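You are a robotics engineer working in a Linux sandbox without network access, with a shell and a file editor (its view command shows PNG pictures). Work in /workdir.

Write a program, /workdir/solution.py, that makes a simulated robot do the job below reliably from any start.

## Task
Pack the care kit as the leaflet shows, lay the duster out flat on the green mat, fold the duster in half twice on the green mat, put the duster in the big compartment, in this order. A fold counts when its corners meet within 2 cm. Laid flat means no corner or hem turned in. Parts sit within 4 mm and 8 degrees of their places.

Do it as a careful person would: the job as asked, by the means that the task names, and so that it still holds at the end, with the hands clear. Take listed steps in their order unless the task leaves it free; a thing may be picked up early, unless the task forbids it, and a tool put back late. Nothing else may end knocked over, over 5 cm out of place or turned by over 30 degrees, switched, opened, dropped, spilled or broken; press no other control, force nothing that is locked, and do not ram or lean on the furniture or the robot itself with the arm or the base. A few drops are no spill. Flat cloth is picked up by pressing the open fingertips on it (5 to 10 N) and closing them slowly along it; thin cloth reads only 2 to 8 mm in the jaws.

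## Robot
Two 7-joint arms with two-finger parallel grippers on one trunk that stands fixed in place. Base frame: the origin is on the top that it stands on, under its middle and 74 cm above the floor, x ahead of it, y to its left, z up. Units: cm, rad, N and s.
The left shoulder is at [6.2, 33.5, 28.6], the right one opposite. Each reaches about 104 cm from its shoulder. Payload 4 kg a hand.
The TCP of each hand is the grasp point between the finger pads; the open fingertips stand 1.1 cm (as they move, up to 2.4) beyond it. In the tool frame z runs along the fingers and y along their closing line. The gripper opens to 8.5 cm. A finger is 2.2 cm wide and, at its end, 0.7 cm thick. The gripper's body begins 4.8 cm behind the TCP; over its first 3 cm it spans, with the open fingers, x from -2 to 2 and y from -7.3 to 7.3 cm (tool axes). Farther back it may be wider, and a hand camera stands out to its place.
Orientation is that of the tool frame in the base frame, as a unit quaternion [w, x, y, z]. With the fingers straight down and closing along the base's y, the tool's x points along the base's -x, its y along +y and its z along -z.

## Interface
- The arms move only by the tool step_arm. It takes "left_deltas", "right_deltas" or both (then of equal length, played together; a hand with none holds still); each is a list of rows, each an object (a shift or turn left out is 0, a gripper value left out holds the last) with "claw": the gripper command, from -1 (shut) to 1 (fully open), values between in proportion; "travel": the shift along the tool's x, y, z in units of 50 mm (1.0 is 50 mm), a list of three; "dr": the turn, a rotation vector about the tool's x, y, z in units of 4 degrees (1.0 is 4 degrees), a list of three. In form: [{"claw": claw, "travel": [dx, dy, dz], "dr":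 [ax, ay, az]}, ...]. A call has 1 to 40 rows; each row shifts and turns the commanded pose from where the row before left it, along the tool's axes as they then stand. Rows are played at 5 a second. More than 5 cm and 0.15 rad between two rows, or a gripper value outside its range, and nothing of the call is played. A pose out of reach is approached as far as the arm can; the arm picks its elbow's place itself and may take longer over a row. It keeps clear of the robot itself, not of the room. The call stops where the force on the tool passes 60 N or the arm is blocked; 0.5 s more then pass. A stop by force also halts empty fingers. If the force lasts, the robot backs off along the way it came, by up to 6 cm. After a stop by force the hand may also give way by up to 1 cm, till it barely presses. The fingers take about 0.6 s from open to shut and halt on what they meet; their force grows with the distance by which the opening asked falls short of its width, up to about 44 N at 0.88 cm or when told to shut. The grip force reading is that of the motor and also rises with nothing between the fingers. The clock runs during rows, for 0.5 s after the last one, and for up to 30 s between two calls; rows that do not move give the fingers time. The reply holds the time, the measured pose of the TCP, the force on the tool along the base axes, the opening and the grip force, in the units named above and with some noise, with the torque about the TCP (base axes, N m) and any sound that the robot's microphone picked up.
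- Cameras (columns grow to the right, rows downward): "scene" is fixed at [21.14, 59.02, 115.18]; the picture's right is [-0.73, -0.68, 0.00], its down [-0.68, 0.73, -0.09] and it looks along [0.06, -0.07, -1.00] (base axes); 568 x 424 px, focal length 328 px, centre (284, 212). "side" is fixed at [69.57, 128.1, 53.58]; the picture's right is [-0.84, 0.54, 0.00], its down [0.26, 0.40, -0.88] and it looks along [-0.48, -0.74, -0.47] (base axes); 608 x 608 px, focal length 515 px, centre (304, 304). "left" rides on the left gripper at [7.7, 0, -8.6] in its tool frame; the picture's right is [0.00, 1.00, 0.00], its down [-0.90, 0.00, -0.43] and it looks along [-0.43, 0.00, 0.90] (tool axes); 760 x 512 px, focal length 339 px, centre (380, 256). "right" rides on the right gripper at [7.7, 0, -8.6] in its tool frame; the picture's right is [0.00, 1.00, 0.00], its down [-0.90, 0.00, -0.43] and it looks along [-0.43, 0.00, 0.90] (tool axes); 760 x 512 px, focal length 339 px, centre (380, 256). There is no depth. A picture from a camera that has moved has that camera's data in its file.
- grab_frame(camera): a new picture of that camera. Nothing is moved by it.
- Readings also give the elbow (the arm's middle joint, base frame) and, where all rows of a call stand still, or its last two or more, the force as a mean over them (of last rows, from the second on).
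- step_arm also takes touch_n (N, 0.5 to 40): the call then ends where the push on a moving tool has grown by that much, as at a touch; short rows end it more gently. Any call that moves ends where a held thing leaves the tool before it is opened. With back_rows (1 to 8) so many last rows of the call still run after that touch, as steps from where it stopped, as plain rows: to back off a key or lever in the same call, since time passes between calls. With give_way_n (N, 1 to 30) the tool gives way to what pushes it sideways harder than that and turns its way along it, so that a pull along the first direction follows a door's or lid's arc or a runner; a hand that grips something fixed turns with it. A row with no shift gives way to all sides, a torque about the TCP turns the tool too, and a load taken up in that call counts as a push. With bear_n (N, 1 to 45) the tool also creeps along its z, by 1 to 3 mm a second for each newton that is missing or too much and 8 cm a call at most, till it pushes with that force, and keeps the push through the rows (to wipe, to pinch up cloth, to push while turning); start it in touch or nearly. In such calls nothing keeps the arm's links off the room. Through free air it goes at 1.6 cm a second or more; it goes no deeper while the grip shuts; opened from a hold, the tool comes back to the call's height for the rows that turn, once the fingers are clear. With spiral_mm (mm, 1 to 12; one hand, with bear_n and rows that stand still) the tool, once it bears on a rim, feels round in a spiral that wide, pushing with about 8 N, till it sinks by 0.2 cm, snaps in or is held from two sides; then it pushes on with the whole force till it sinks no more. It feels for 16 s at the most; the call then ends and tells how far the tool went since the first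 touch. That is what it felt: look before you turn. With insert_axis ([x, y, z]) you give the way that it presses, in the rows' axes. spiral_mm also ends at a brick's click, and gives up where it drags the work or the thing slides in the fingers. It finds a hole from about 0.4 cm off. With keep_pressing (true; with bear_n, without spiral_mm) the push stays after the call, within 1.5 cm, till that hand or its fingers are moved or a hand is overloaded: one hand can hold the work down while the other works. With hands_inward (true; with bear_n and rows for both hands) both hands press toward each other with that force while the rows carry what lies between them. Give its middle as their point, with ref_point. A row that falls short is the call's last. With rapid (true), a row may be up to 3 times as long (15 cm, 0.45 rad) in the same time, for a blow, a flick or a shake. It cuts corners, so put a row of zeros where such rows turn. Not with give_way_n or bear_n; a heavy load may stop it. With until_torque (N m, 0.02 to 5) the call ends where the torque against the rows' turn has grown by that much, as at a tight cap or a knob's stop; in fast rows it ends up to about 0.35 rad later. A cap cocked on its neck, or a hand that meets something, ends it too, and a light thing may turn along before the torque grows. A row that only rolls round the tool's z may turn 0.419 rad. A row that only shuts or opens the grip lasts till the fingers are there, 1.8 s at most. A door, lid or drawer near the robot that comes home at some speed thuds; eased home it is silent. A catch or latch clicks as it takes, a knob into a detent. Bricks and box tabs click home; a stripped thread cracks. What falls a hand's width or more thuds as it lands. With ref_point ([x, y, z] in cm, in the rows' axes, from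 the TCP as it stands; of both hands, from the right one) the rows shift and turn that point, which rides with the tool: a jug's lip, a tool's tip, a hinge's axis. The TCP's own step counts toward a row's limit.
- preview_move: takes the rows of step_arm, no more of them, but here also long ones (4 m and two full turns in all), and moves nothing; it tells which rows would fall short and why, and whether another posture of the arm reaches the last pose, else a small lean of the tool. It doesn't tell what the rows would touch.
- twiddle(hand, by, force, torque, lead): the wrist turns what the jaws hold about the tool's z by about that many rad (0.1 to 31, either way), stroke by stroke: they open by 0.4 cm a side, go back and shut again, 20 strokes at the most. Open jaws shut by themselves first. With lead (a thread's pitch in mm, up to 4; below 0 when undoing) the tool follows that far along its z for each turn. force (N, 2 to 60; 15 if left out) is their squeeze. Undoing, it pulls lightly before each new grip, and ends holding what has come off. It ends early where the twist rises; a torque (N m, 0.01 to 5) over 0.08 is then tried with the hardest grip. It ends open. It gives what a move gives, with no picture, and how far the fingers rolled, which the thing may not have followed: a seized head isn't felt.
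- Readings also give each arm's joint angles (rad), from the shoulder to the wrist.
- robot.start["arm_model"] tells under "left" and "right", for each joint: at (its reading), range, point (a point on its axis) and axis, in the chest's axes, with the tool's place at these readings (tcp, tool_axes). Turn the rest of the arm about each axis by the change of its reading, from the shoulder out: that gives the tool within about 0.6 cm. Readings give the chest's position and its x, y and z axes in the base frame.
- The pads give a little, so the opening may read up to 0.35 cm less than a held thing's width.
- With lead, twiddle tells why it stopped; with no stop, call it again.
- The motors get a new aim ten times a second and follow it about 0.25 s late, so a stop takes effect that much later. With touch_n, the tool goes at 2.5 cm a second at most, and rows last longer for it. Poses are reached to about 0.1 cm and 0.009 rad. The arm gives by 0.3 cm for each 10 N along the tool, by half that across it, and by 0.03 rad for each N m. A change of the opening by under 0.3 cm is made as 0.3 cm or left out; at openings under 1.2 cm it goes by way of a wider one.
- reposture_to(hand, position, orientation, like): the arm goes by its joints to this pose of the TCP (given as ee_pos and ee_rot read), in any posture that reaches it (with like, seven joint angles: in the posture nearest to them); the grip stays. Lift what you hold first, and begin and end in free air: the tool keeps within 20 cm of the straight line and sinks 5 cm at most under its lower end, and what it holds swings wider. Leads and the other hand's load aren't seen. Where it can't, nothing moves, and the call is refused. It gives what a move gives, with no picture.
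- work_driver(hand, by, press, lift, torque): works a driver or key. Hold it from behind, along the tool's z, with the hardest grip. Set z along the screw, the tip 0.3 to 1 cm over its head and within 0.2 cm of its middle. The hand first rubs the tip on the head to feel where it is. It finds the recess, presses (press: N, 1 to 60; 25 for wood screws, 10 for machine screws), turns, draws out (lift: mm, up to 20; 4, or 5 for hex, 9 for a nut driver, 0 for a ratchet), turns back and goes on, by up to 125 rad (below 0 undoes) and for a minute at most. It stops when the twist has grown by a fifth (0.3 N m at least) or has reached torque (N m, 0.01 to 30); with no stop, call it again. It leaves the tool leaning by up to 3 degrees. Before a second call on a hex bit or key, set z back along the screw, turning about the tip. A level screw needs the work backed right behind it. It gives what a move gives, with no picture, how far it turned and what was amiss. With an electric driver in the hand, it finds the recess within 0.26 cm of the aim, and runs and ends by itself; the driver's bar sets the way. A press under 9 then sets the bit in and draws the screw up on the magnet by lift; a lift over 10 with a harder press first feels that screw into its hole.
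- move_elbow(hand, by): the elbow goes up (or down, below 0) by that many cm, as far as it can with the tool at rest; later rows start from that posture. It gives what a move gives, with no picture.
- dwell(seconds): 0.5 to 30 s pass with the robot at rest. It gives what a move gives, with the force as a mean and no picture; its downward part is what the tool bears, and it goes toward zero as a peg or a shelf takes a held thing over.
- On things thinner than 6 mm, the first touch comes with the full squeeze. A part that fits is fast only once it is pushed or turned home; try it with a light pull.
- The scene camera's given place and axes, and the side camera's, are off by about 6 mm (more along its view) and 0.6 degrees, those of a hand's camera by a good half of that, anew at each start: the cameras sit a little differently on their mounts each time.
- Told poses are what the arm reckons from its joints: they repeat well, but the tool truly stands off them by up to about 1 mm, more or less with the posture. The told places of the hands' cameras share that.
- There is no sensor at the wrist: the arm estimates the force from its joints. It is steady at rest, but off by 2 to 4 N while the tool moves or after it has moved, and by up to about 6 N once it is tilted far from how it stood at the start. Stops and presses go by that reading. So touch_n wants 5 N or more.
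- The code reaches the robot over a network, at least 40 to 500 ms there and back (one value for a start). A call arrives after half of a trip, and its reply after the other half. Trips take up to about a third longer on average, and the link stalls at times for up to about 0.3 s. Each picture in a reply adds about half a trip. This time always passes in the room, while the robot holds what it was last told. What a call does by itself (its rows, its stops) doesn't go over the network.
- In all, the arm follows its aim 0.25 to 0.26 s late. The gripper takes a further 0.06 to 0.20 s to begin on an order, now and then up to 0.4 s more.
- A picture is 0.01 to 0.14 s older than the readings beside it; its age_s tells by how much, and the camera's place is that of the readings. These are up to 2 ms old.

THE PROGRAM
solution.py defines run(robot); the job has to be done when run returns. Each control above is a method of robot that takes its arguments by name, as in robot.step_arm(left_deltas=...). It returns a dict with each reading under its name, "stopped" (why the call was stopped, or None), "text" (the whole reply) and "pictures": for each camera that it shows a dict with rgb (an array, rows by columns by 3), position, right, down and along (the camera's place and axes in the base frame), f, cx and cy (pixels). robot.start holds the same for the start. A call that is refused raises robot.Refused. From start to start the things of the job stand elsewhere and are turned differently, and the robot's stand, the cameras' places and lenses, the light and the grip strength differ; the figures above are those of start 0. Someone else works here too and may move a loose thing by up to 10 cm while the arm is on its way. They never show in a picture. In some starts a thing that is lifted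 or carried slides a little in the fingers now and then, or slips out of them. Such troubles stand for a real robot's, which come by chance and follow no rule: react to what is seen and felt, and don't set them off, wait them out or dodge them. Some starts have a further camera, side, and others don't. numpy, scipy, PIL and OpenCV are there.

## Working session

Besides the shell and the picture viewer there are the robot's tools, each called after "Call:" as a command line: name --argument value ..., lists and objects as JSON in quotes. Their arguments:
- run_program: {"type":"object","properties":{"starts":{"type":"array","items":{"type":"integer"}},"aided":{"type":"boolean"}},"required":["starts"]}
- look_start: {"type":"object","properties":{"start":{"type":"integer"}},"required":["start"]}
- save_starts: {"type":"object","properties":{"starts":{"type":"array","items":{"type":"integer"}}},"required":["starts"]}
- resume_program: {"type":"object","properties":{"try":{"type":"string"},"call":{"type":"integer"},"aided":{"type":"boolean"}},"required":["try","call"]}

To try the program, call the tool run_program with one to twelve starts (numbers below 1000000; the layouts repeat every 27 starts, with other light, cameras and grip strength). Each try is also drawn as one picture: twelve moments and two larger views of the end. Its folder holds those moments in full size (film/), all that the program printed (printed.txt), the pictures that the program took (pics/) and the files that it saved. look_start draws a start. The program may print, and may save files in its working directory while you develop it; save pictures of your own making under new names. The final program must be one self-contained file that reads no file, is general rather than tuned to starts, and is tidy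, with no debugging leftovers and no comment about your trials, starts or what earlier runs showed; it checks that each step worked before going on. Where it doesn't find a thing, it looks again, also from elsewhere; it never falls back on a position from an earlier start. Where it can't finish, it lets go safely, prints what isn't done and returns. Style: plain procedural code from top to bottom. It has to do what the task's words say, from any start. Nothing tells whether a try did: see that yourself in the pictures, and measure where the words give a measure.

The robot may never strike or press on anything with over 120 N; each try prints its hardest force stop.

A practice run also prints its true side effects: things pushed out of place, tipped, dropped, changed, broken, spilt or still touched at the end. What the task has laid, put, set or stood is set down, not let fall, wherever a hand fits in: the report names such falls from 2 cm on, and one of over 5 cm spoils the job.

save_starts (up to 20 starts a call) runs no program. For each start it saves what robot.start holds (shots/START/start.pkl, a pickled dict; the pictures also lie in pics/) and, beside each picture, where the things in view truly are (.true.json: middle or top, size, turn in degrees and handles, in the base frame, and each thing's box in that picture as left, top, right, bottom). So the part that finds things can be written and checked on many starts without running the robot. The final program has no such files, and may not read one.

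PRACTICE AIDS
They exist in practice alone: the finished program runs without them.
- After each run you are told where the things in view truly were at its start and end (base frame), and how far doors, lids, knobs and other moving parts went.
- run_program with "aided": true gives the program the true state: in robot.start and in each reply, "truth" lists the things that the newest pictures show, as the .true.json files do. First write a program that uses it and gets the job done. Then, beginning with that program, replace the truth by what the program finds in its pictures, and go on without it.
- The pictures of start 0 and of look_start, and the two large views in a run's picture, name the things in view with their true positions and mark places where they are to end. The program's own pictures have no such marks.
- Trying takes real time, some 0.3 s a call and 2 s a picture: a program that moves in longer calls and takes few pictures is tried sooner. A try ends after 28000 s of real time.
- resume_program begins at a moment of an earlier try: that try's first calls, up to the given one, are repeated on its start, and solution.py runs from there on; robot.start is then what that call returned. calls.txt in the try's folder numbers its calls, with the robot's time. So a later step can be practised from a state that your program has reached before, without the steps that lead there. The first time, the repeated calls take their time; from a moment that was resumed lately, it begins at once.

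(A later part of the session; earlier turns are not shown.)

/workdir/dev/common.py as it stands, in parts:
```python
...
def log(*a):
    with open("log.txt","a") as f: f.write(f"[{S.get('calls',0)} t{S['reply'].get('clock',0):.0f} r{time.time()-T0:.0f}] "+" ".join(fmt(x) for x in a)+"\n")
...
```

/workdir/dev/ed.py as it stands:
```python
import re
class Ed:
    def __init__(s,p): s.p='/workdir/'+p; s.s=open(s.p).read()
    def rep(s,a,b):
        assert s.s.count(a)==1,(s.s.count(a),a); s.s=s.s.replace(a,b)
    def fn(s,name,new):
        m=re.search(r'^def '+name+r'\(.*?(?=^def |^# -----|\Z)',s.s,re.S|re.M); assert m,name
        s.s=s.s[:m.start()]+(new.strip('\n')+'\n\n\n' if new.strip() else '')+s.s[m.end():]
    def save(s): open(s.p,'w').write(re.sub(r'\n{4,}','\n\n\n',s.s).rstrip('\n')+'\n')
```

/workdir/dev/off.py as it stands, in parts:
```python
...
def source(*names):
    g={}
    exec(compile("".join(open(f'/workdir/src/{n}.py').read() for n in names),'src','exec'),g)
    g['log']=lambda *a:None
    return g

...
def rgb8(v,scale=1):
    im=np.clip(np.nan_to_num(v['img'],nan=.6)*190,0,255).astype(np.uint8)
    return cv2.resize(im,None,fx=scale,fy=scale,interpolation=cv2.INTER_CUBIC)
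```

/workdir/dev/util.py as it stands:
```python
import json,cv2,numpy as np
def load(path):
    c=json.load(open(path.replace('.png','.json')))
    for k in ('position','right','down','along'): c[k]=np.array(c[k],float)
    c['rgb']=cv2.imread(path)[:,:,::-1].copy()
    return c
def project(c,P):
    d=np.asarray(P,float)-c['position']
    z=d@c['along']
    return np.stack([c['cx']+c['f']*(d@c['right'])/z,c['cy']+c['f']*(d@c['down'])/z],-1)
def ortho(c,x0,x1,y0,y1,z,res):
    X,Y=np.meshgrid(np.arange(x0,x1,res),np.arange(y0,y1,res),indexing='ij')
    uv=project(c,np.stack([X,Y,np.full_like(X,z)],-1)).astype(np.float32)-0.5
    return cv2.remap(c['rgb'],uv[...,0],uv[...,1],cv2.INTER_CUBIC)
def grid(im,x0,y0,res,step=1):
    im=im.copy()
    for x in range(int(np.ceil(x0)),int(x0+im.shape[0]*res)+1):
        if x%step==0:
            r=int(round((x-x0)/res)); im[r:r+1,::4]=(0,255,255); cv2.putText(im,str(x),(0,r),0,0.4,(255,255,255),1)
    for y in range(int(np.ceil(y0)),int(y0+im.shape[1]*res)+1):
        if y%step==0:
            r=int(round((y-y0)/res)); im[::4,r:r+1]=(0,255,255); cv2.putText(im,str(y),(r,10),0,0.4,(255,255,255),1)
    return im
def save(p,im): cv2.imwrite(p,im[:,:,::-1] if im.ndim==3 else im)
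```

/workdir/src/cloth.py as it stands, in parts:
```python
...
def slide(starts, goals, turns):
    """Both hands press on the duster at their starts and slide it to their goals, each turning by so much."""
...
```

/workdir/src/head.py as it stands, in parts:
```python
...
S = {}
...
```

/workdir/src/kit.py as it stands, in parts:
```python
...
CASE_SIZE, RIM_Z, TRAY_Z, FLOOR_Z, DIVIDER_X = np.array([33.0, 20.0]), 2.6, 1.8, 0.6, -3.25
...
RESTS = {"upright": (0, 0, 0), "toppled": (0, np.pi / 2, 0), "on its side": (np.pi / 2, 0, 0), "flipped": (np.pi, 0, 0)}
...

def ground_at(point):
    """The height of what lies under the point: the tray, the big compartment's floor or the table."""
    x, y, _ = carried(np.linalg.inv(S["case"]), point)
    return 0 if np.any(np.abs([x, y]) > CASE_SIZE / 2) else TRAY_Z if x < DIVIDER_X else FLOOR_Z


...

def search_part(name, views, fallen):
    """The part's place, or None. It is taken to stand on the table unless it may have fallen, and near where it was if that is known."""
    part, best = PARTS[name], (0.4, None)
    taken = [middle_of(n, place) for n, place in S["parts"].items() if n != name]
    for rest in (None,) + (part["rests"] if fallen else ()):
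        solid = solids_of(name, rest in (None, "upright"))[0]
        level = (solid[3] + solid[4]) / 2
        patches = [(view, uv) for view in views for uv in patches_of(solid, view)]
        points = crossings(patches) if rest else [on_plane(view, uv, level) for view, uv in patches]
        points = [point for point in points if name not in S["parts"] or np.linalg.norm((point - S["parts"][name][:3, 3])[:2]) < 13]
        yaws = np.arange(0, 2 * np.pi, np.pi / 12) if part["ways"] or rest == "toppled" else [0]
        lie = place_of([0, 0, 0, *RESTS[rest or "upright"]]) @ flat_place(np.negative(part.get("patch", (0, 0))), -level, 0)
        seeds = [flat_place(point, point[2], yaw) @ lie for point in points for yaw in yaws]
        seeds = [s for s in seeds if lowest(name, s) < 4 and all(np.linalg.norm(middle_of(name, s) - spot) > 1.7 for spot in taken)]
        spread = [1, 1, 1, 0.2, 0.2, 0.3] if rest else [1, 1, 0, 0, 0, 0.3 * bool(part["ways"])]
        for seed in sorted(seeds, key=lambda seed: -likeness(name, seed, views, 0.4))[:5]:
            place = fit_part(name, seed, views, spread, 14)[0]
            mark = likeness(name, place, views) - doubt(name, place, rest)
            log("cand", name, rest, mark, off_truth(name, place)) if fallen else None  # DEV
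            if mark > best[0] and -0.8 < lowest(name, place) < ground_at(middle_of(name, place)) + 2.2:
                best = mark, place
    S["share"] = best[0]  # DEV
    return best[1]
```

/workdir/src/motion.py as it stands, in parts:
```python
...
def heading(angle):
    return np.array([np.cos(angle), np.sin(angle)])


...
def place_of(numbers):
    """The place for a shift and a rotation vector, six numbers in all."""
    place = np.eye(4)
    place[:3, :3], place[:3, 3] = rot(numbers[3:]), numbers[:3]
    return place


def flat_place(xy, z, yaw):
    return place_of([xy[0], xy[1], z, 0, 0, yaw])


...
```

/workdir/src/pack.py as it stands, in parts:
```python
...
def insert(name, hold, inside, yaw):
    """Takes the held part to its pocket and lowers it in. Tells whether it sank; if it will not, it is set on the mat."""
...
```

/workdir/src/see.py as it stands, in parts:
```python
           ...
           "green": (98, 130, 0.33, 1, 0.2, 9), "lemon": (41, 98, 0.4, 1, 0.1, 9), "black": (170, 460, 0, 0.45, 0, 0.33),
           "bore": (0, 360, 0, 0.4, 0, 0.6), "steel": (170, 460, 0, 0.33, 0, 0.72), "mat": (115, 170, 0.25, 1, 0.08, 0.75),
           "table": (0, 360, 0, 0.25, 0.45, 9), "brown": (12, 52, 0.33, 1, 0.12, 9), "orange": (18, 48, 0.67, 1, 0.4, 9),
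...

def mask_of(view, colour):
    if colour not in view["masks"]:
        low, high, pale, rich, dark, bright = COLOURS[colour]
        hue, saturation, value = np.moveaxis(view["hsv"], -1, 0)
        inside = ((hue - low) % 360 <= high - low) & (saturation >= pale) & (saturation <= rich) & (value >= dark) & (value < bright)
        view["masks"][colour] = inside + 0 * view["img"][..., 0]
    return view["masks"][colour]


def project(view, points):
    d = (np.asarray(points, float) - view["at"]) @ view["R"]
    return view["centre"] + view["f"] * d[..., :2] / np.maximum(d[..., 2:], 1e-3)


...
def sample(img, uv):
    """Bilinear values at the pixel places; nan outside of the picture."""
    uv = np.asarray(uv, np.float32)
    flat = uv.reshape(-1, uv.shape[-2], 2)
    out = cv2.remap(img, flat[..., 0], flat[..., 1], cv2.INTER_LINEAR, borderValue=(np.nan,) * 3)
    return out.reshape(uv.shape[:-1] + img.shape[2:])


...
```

View /tmp/a.png

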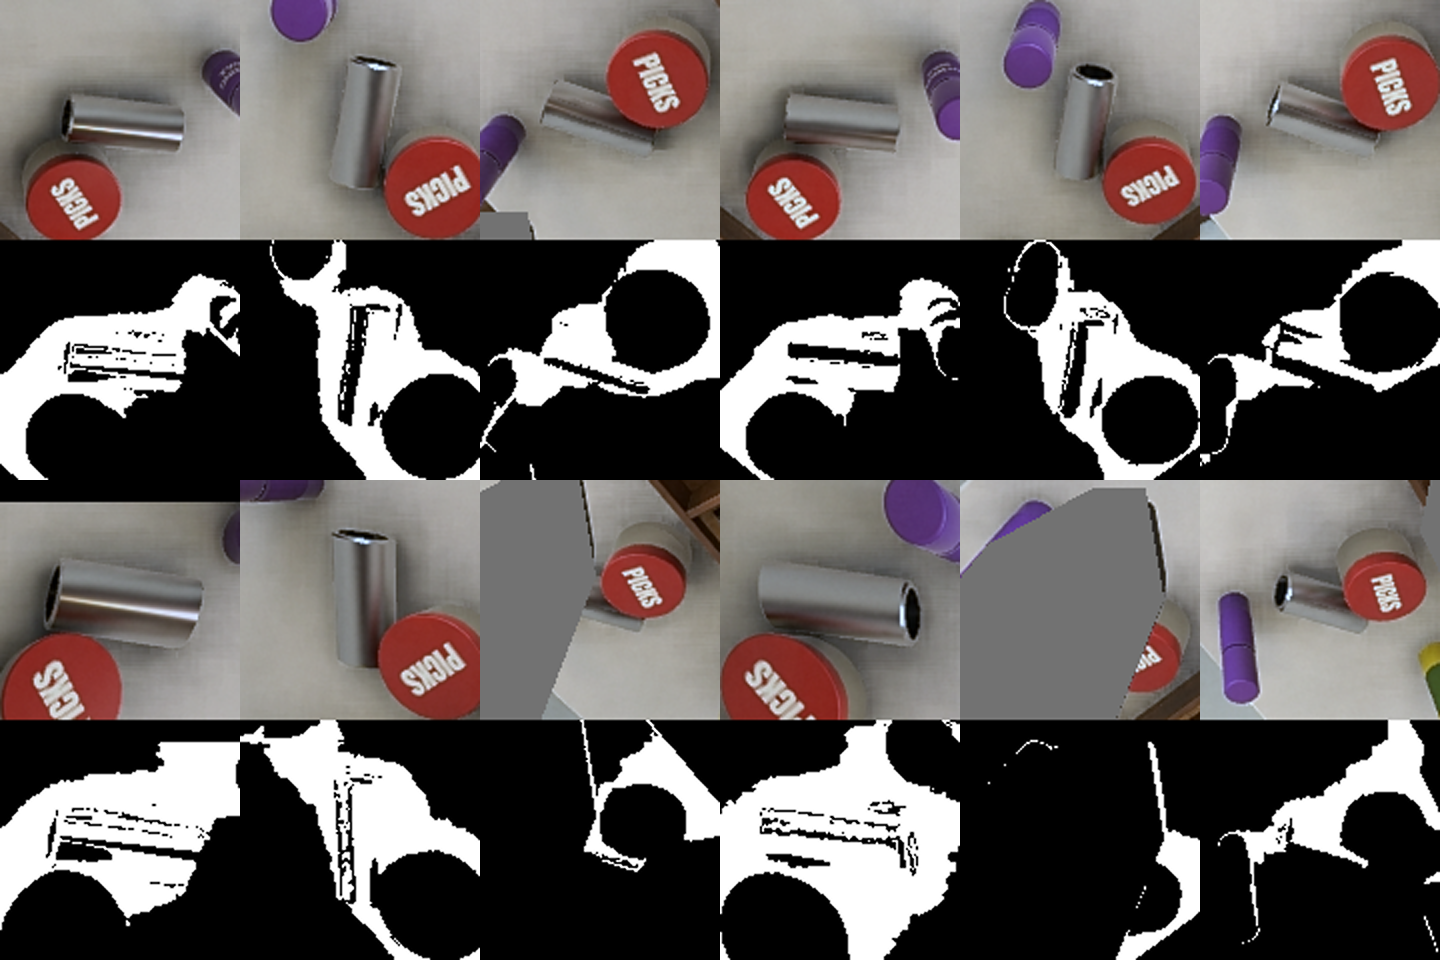

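```bash
cd /workdir && cat > dev/t50.py <<'E'
"""all kept look_for views with a lying steel slide"""
import sys; sys.path.insert(0,'/workdir/dev')
from off import *
import os
seen={}
for d in sorted(glob.glob('/workdir/runs/*')):
    if not os.path.exists(d+'/log.txt'): continue
    L=open(d+'/log.txt').read()
    if not re.search(r'steel slide.*tilt \d+/(8|9)\d',L): continue
    for f in sorted(glob.glob(d+'/k*.pkl')):
        k=pickle.load(open(f,'rb')); t=k['truth'].get('steel slide')
        if t and t.get('tilt',0)>30: seen.setdefault((d[14:],tuple(t['centre']),t['tilt'],t['yaw']),[]).append(f[-7:-4]+':'+k['by'][0][:4]+k['by'][1][:4])
    print(d)
for k,v in seen.items(): print(k,v[:14])
E
python3 dev/t50.py; grep -l "left the too" runs/*/log.txt | wc -l; grep -c "close look" runs/*/log.txt | awk -F: '$2>=5' | wc -l; for f in $(grep -l "left the too" runs/*/log.txt); do grep -B3 "SHORT.*left the too" $f | grep -o "gripped [a-z]* [a-z]*" | sed "s#^#${f:5:14} #"; done
```

```text
/workdir/runs/012_start7
/workdir/runs/080_start225
('012_start7', (29.0, 68.2, 1.7), 90, 8.0) ['024:viewlook', '025:viewlook', '026:viewlook', '027:takestan', '028:viewlook', '029:viewlook', '030:viewlook', '031:viewlook', '032:viewlook', '033:viewlook', '034:takestan', '035:viewlook', '036:viewlook', '037:viewlook']
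('080_start225', (12.3, 90.9, 1.1), 90, 127.0) ['015:viewlook', '016:viewlook', '017:viewlook', '018:viewlook', '019:viewlook', '020:viewlook', '021:viewlook', '022:viewlook', '023:viewlook', '024:viewlook', '025:viewlook', '026:viewlook', '027:viewlook', '028:viewlook']
46
39
011_start12/lo gripped fret eraser
011_start8/log gripped steel slide
012_start0/log gripped string wax
012_start7/log gripped cleaner bottle
069_start142/l gripped string winder
080_start218/l gripped fret eraser
080_start218/l gripped string wax
080_start220/l gripped string winder
080_start221/l gripped cleaner bottle
080_start225/l gripped steel slide
```

```bash
cd /workdir && cat > dev/t51.py <<'E'
import sys; sys.path.insert(0,'/workdir/dev')
from off import *
G=source('head','motion','see','kit')
tiles=[]
def load(f):
    d=pickle.load(open(f,'rb')); d['rgb']=cv2.imdecode(d['png'],1)
    G['S'].update(mount=d['mount'],white=d['white'],case=d['case'],parts=d['parts'])
    return G['prepared'](d,d['hand'],d['tool'],d['gap']),d
for f in [f'080_start225/k{n:03d}' for n in (15,16,17,18,20,21,22)]+[f'012_start7/k{n:03d}' for n in (24,25,26,27,28,31,34)]:
    v,d=load('/workdir/runs/'+f+'.pkl')
    u,w=np.int32(G['project'](v,np.array(d['truth']['steel slide']['centre'])))
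    V=np.log(cv2.GaussianBlur(np.nan_to_num(v['img']),(0,0),1.2).mean(2)+0.03)
    g=np.hypot(*np.gradient(V))
    im=np.pad(rgb8(v),((100,100),(100,100),(0,0))); m=np.pad(np.clip(g/0.08,0,1),100); s=np.pad(np.clip(np.nan_to_num(v['hsv'][...,1])/.6,0,1),100)
    if not(0<u<760 and 0<w<512): continue
    c=lambda m:np.dstack([np.uint8(m[w+45:w+155,u+45:u+155]*255)]*3)
    tiles.append(cv2.resize(np.vstack([im[w+45:w+155,u+45:u+155],c(m),c(s)]),None,fx=2,fy=2,interpolation=cv2.INTER_CUBIC))
tiles+= [tiles[0]*0]*(-len(tiles)%7)
cv2.imwrite('/tmp/a.png',np.vstack([np.hstack(tiles[i:i+7]) for i in range(0,len(tiles),7)])[:,:,::-1])
E
python3 dev/t51.py
```

```text
(no output)
```

View /tmp/a.png

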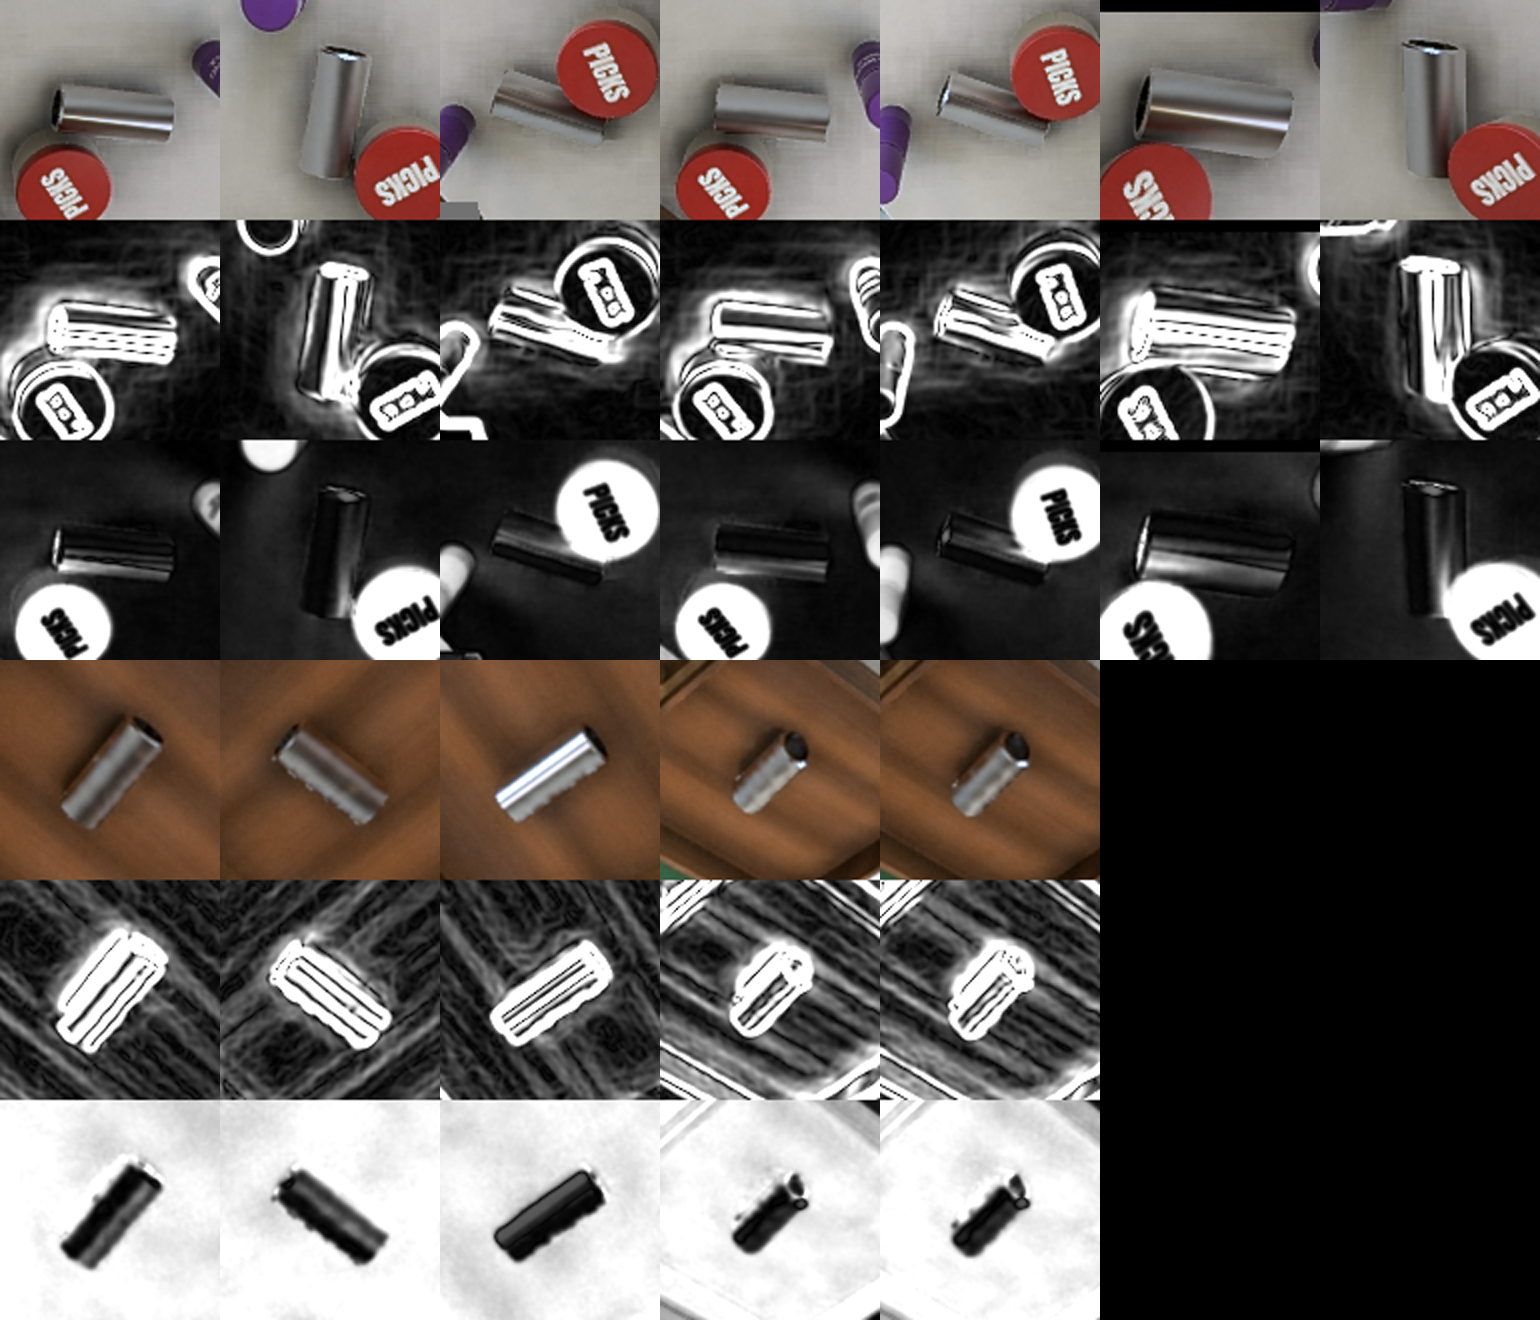

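```bash
cd /workdir && cp src/see.py /tmp/see_old.py && cp src/kit.py /tmp/kit_old.py && python3 - <<'E'
import sys; sys.path.insert(0,'dev')
from ed import Ed
e=Ed('src/see.py')
e.rep('"steel": (170, 460, 0, 0.33, 0, 0.72)','"steel": (0, 360, 0, 0.36, 0, 9)')
e.rep('''        view["masks"][colour] = inside + 0''','''        if colour == "steel":
            inside = ndimage.binary_opening(inside & streaked(value), iterations=3)
        view["masks"][colour] = inside + 0''')
e.rep('''def mask_of(''','''def streaked(value):
    """Where the brightness changes as quickly as it does across a curved mirror, unlike on the table or in a shadow."""
    steep = ndimage.gaussian_gradient_magnitude(np.log(value + 0.03), 1) > 0.032
    return ndimage.binary_erosion(ndimage.binary_dilation(steep, iterations=5), iterations=7)


def mask_of(''')
e.save()
E
sed -i 's/c(m),c(s)/c(np.pad(np.nan_to_num(G["mask_of"](v,"steel")),100))/' dev/t51.py; python3 dev/t51.py
cat > dev/t52.py <<'E'
import sys,time; sys.path.insert(0,'/workdir/dev')
from off import *
G=source('head','motion','see','kit')
def load(f):
    d=pickle.load(open(f,'rb')); d['rgb']=cv2.imdecode(d['png'],1)
    G['S'].update(mount=d['mount'],white=d['white'],case=d['case'],parts=d['parts'],missed=[])
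    return G['prepared'](d,d['hand'],d['tool'],d['gap']),d
np.set_printoptions(precision=2,suppress=True)
for run,ns in (('080_start225',(15,18,21,24,27,30,33,40,44)),('012_start7',(24,28,31,35))):
  for n in ns:
    vs=[load(f'/workdir/runs/{run}/k{n+i:03d}.pkl') for i in range(3)]; t=vs[0][1]['truth']['steel slide']
    G['S']['parts'].pop('steel slide',None)
    cands=[]
    G['off_truth']=lambda name,p:(G['middle_of'](name,p)-t['centre'],round(np.degrees(G['bearing'](p[:,2]))%180),round(np.degrees(np.arccos(min(1,p[2,2])))))
    G['log']=lambda *a:cands.append(a[2:])
    t0=time.time(); p=G['search_part']('steel slide',[v for v,_ in vs],True)
    cands.sort(key=lambda c:-c[1])
    print(run,n,'%.1fs'%(time.time()-t0),'FOUND' if p is not None else '-',t['yaw'],[(c[0],round(c[1],2),c[2]) for c in cands[:1]],'| false',[(c[0],round(c[1],2),c[2][0]) for c in cands if np.linalg.norm(c[2][0])>2][:1])
E
python3 dev/t52.py
```

```text
080_start225 15 0.6s - 127.0 [(None, np.float64(0.33), (array([-21.61, -45.74,   1.65]), 152, 0))] | false [(None, np.float64(0.33), array([-21.61, -45.74,   1.65]))]
080_start225 18 0.5s - 127.0 [('toppled', np.float64(0.25), (array([-0.38, -0.61, -0.67]), 31, 99))] | false [(None, np.float64(0.23), array([  1.24, -12.44,   1.65]))]
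080_start225 21 0.6s - 127.0 [('toppled', np.float64(0.27), (array([-25.24,  -7.63,  -1.06]), 23, 123))] | false [('toppled', np.float64(0.27), array([-25.24,  -7.63,  -1.06]))]
080_start225 24 0.5s - 127.0 [(None, np.float64(0.4), (array([-11.29,  -3.89,   1.65]), 152, 0))] | false [(None, np.float64(0.4), array([-11.29,  -3.89,   1.65]))]
080_start225 27 0.7s - 127.0 [('upright', np.float64(0.31), (array([-10.51,  -4.06,  -3.58]), 169, 20))] | false [('upright', np.float64(0.31), array([-10.51,  -4.06,  -3.58]))]
080_start225 30 0.6s - 127.0 [('toppled', np.float64(0.49), (array([ -3.33, -29.33,  -1.1 ]), 179, 91))] | false [('toppled', np.float64(0.49), array([ -3.33, -29.33,  -1.1 ]))]
080_start225 33 0.8s - 127.0 [('toppled', np.float64(0.46), (array([-15.94, -51.07,   2.56]), 78, 85))] | false [('toppled', np.float64(0.46), array([-15.94, -51.07,   2.56]))]
080_start225 40 0.5s FOUND 127.0 [(None, np.float64(0.46), (array([ -8.21, -90.55,   1.65]), 100, 0))] | false [(None, np.float64(0.46), array([ -8.21, -90.55,   1.65]))]
080_start225 44 0.4s - 127.0 [(None, np.float64(0.17), (array([  6.39, -81.5 ,   1.65]), 56, 0))] | false [(None, np.float64(0.17), array([  6.39, -81.5 ,   1.65]))]
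012_start7 24 0.7s FOUND 8.0 [('toppled', np.float64(0.83), (array([-0.02, -0.  ,  0.4 ]), 97, 90))] | false [(None, np.float64(0.42), array([-15.87,  21.51,   1.05]))]
012_start7 28 0.7s FOUND 8.0 [('toppled', np.float64(0.72), (array([ 0.04, -0.26,  0.28]), 97, 87))] | false [(None, np.float64(0.38), array([-18.85,  -5.27,   1.05]))]
012_start7 31 0.7s FOUND 8.0 [('toppled', np.float64(0.77), (array([ 0.05, -0.14,  0.43]), 97, 82))] | false [(None, np.float64(0.37), array([-18.54,  -5.23,   1.05]))]
012_start7 35 0.6s FOUND 8.0 [('toppled', np.float64(0.65), (array([-0.05,  0.13,  0.42]), 98, 91))] | false [(None, np.float64(0.44), array([-19.01,  -5.24,   1.05]))]
```

View /tmp/a.png

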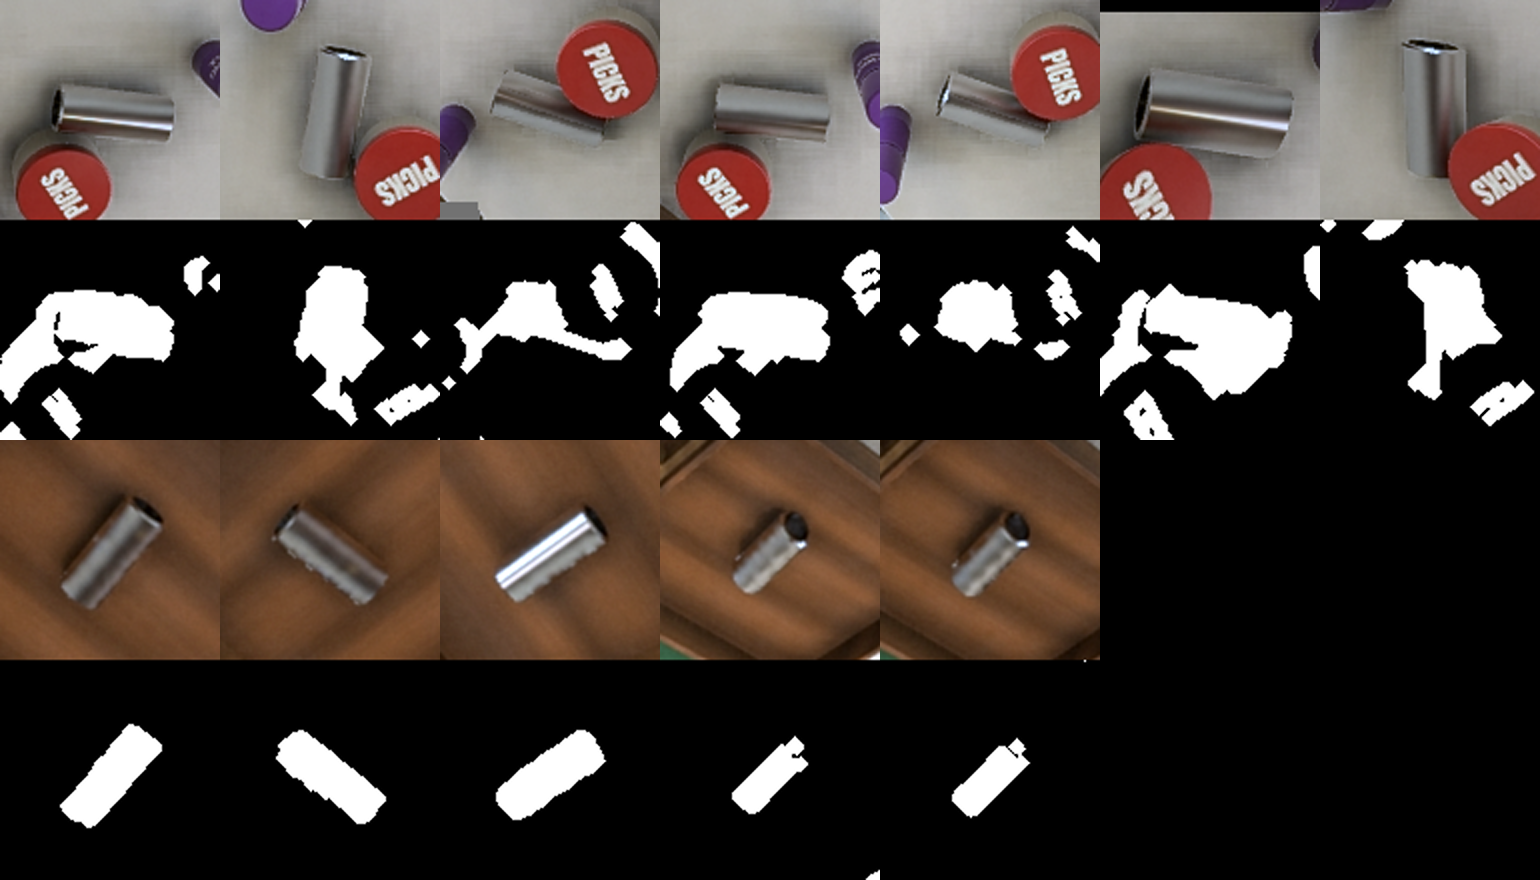

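```bash
cd /workdir && cp /tmp/see_old.py src/see.py && python3 - <<'E'
import sys; sys.path.insert(0,'dev')
from ed import Ed
e=Ed('src/kit.py')
e.fn('ground_at','''
def ground_at(points):
    """The height of what lies under the points: the tray, the big compartment's floor or the table."""
    x, y = np.moveaxis((points[..., :2] - S["case"][:2, 3]) @ S["case"][:2, :2], -1, 0)
    return np.where(x < DIVIDER_X, TRAY_Z, FLOOR_Z) * (np.abs(x) < CASE_SIZE[0] / 2) * (np.abs(y) < CASE_SIZE[1] / 2)
''')
e.rep('''def search_part(''','''def lying_slide(views, middle, reach):
    """Looks around the middle for the toppled slide, a grey mirror whose streaks run from end to end. Returns the best mark and its place."""
    best, steps = (0, None), np.arange(-reach - 5, reach + 5, 0.2)
    for yaw in np.arange(24) * np.pi / 24:
        cells = middle + steps[:, None, None] * heading(yaw) + steps[:, None] * heading(yaw + np.pi / 2)
        points, marks = np.dstack([cells, ground_at(cells) + 1.2]), []
        for view in views:
            img = np.nan_to_num(sample(view["img"], project(view, points)))
            slopes = np.array(np.gradient(np.log(img.mean(2) + 0.03))) * (img.min(2) > 0.62 * img.max(2))
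            along, over = np.minimum(np.abs(ndimage.uniform_filter(slopes, (1, 3, 1))) / 0.08, 1)
            streaks = ndimage.uniform_filter(over - along, (7, 11))
            inside, beyond = [[np.roll(streaks, k, 0) for k in ks] for ks in ((-8, 0, 8), (-19, 19))]
            marks.append((np.min(inside, 0) + np.mean(inside, 0)) / 2 - np.maximum(0, np.max(beyond, 0)))
        marks = 2 * np.mean(marks, 0)[25:-25, 25:-25]
        if marks.max() > best[0]:
            point = points[25:-25, 25:-25][np.unravel_index(marks.argmax(), marks.shape)]
            best = marks.max(), flat_place(point, point[2], yaw) @ place_of([-2.75, 0, 0, *RESTS["toppled"]])
    return best


def search_part(''')
e.save()
E
cat > dev/t52.py <<'E'
import sys,time; sys.path.insert(0,'/workdir/dev')
from off import *
G=source('head','motion','see','kit')
def load(f):
    d=pickle.load(open(f,'rb')); d['rgb']=cv2.imdecode(d['png'],1)
    G['S'].update(mount=d['mount'],white=d['white'],case=d['case'],parts=d['parts'],missed=[])
    return G['prepared'](d,d['hand'],d['tool'],d['gap']),d
np.set_printoptions(precision=2,suppress=True)
for run,ns in (('080_start225',(15,18,21,24,27,30,33,40,44)),('012_start7',(24,28,31,35))):
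  for n in ns:
    vs=[load(f'/workdir/runs/{run}/k{n+i:03d}.pkl') for i in range(3)]; t=vs[0][1]['truth']['steel slide']
    mid=np.mean([d['tool'][:2,3] for _,d in vs],0)
    t0=time.time(); m,p=G['lying_slide']([v for v,_ in vs],mid,16)
    print(run,n,'%.1fs'%(time.time()-t0),mid-t['centre'][:2],'mark %.2f'%m,G['middle_of']('steel slide',p)-t['centre'],round(np.degrees(G['bearing'](p[:,2]))),(t['yaw']+90)%180)
    if n<25:
      for v,d in vs:
        m,p=G['lying_slide']([v],np.array(t['centre'][:2])+.5,3)
        print('      one: mark %.2f'%m,p is not None and (G['middle_of']('steel slide',p)-t['centre'],round(np.degrees(G['bearing'](p[:,2])))))
E
python3 dev/t52.py
```

```text
080_start225 15 0.6s [-2.23 -4.59] mark 0.98 [-0.57  0.47  0.1 ] 38 37.0
      one: mark 1.24 (array([-0.22,  0.45,  0.1 ]), 38)
      one: mark 1.14 (array([-0.42,  0.05,  0.1 ]), 38)
      one: mark 0.73 (array([-0.29, -0.11,  0.1 ]), 38)
080_start225 18 0.6s [3.3  1.57] mark 0.92 [-0.32  0.05  0.1 ] 38 37.0
      one: mark 1.25 (array([-0.46,  0.77,  0.1 ]), 38)
      one: mark 1.03 (array([-0.57, -0.07,  0.1 ]), 38)
      one: mark 0.76 (array([-0.54,  0.21,  0.1 ]), 38)
080_start225 21 0.6s [  8.32 -16.42] mark 0.46 [-2.71 -3.85  0.1 ] 105 37.0
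      one: mark 1.11 (array([0.34, 0.38, 0.1 ]), 38)
      one: mark 0.84 (array([-0.82,  0.25,  0.1 ]), 38)
      one: mark 0.38 (array([-2.05, -0.35,  0.1 ]), 45)
080_start225 24 0.6s [22.31 -0.48] mark 0.31 [ 6.58 -7.61  0.1 ] 158 37.0
      one: mark 1.17 (array([-0.54,  0.21,  0.1 ]), 38)
      one: mark 0.06 (array([ 2.62, -3.17,  0.1 ]), 75)
      one: mark 0.69 (array([-1.29, -0.12,  0.1 ]), 38)
080_start225 27 0.6s [-13.69  -2.53] mark 1.06 [0.08 0.22 0.1 ] 38 37.0
080_start225 30 0.6s [ 10.64 -38.2 ] mark 0.32 [ 19.48 -30.24   0.1 ] 15 37.0
080_start225 33 0.6s [-11.68 -16.45] mark 0.94 [-2.76 -4.12  0.1 ] 105 37.0
080_start225 40 0.7s [ 15.54 -40.58] mark 0.38 [ 19.97 -30.07   0.1 ] 15 37.0
080_start225 44 0.6s [ -5.49 -87.86] mark 0.54 [ -3.01 -97.55   0.1 ] 68 37.0
012_start7 24 0.6s [2.53 1.29] mark 1.21 [ 0.08 -0.04  0.1 ] 98 98.0
      one: mark 1.16 (array([ 0.04, -0.57,  0.1 ]), 98)
      one: mark 1.13 (array([-0.19, -0.4 ,  0.1 ]), 98)
      one: mark 1.55 (array([-0.09,  0.42,  0.1 ]), 98)
012_start7 28 0.6s [-10.8   21.37] mark 0.44 [-14.55  15.13  -0.5 ] 75 98.0
012_start7 31 0.6s [-8.3  19.39] mark 0.40 [-14.34  14.94  -0.5 ] 82 98.0
012_start7 35 0.6s [-11.56  23.12] mark 0.40 [-14.7   15.27  -0.5 ] 75 98.0
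```

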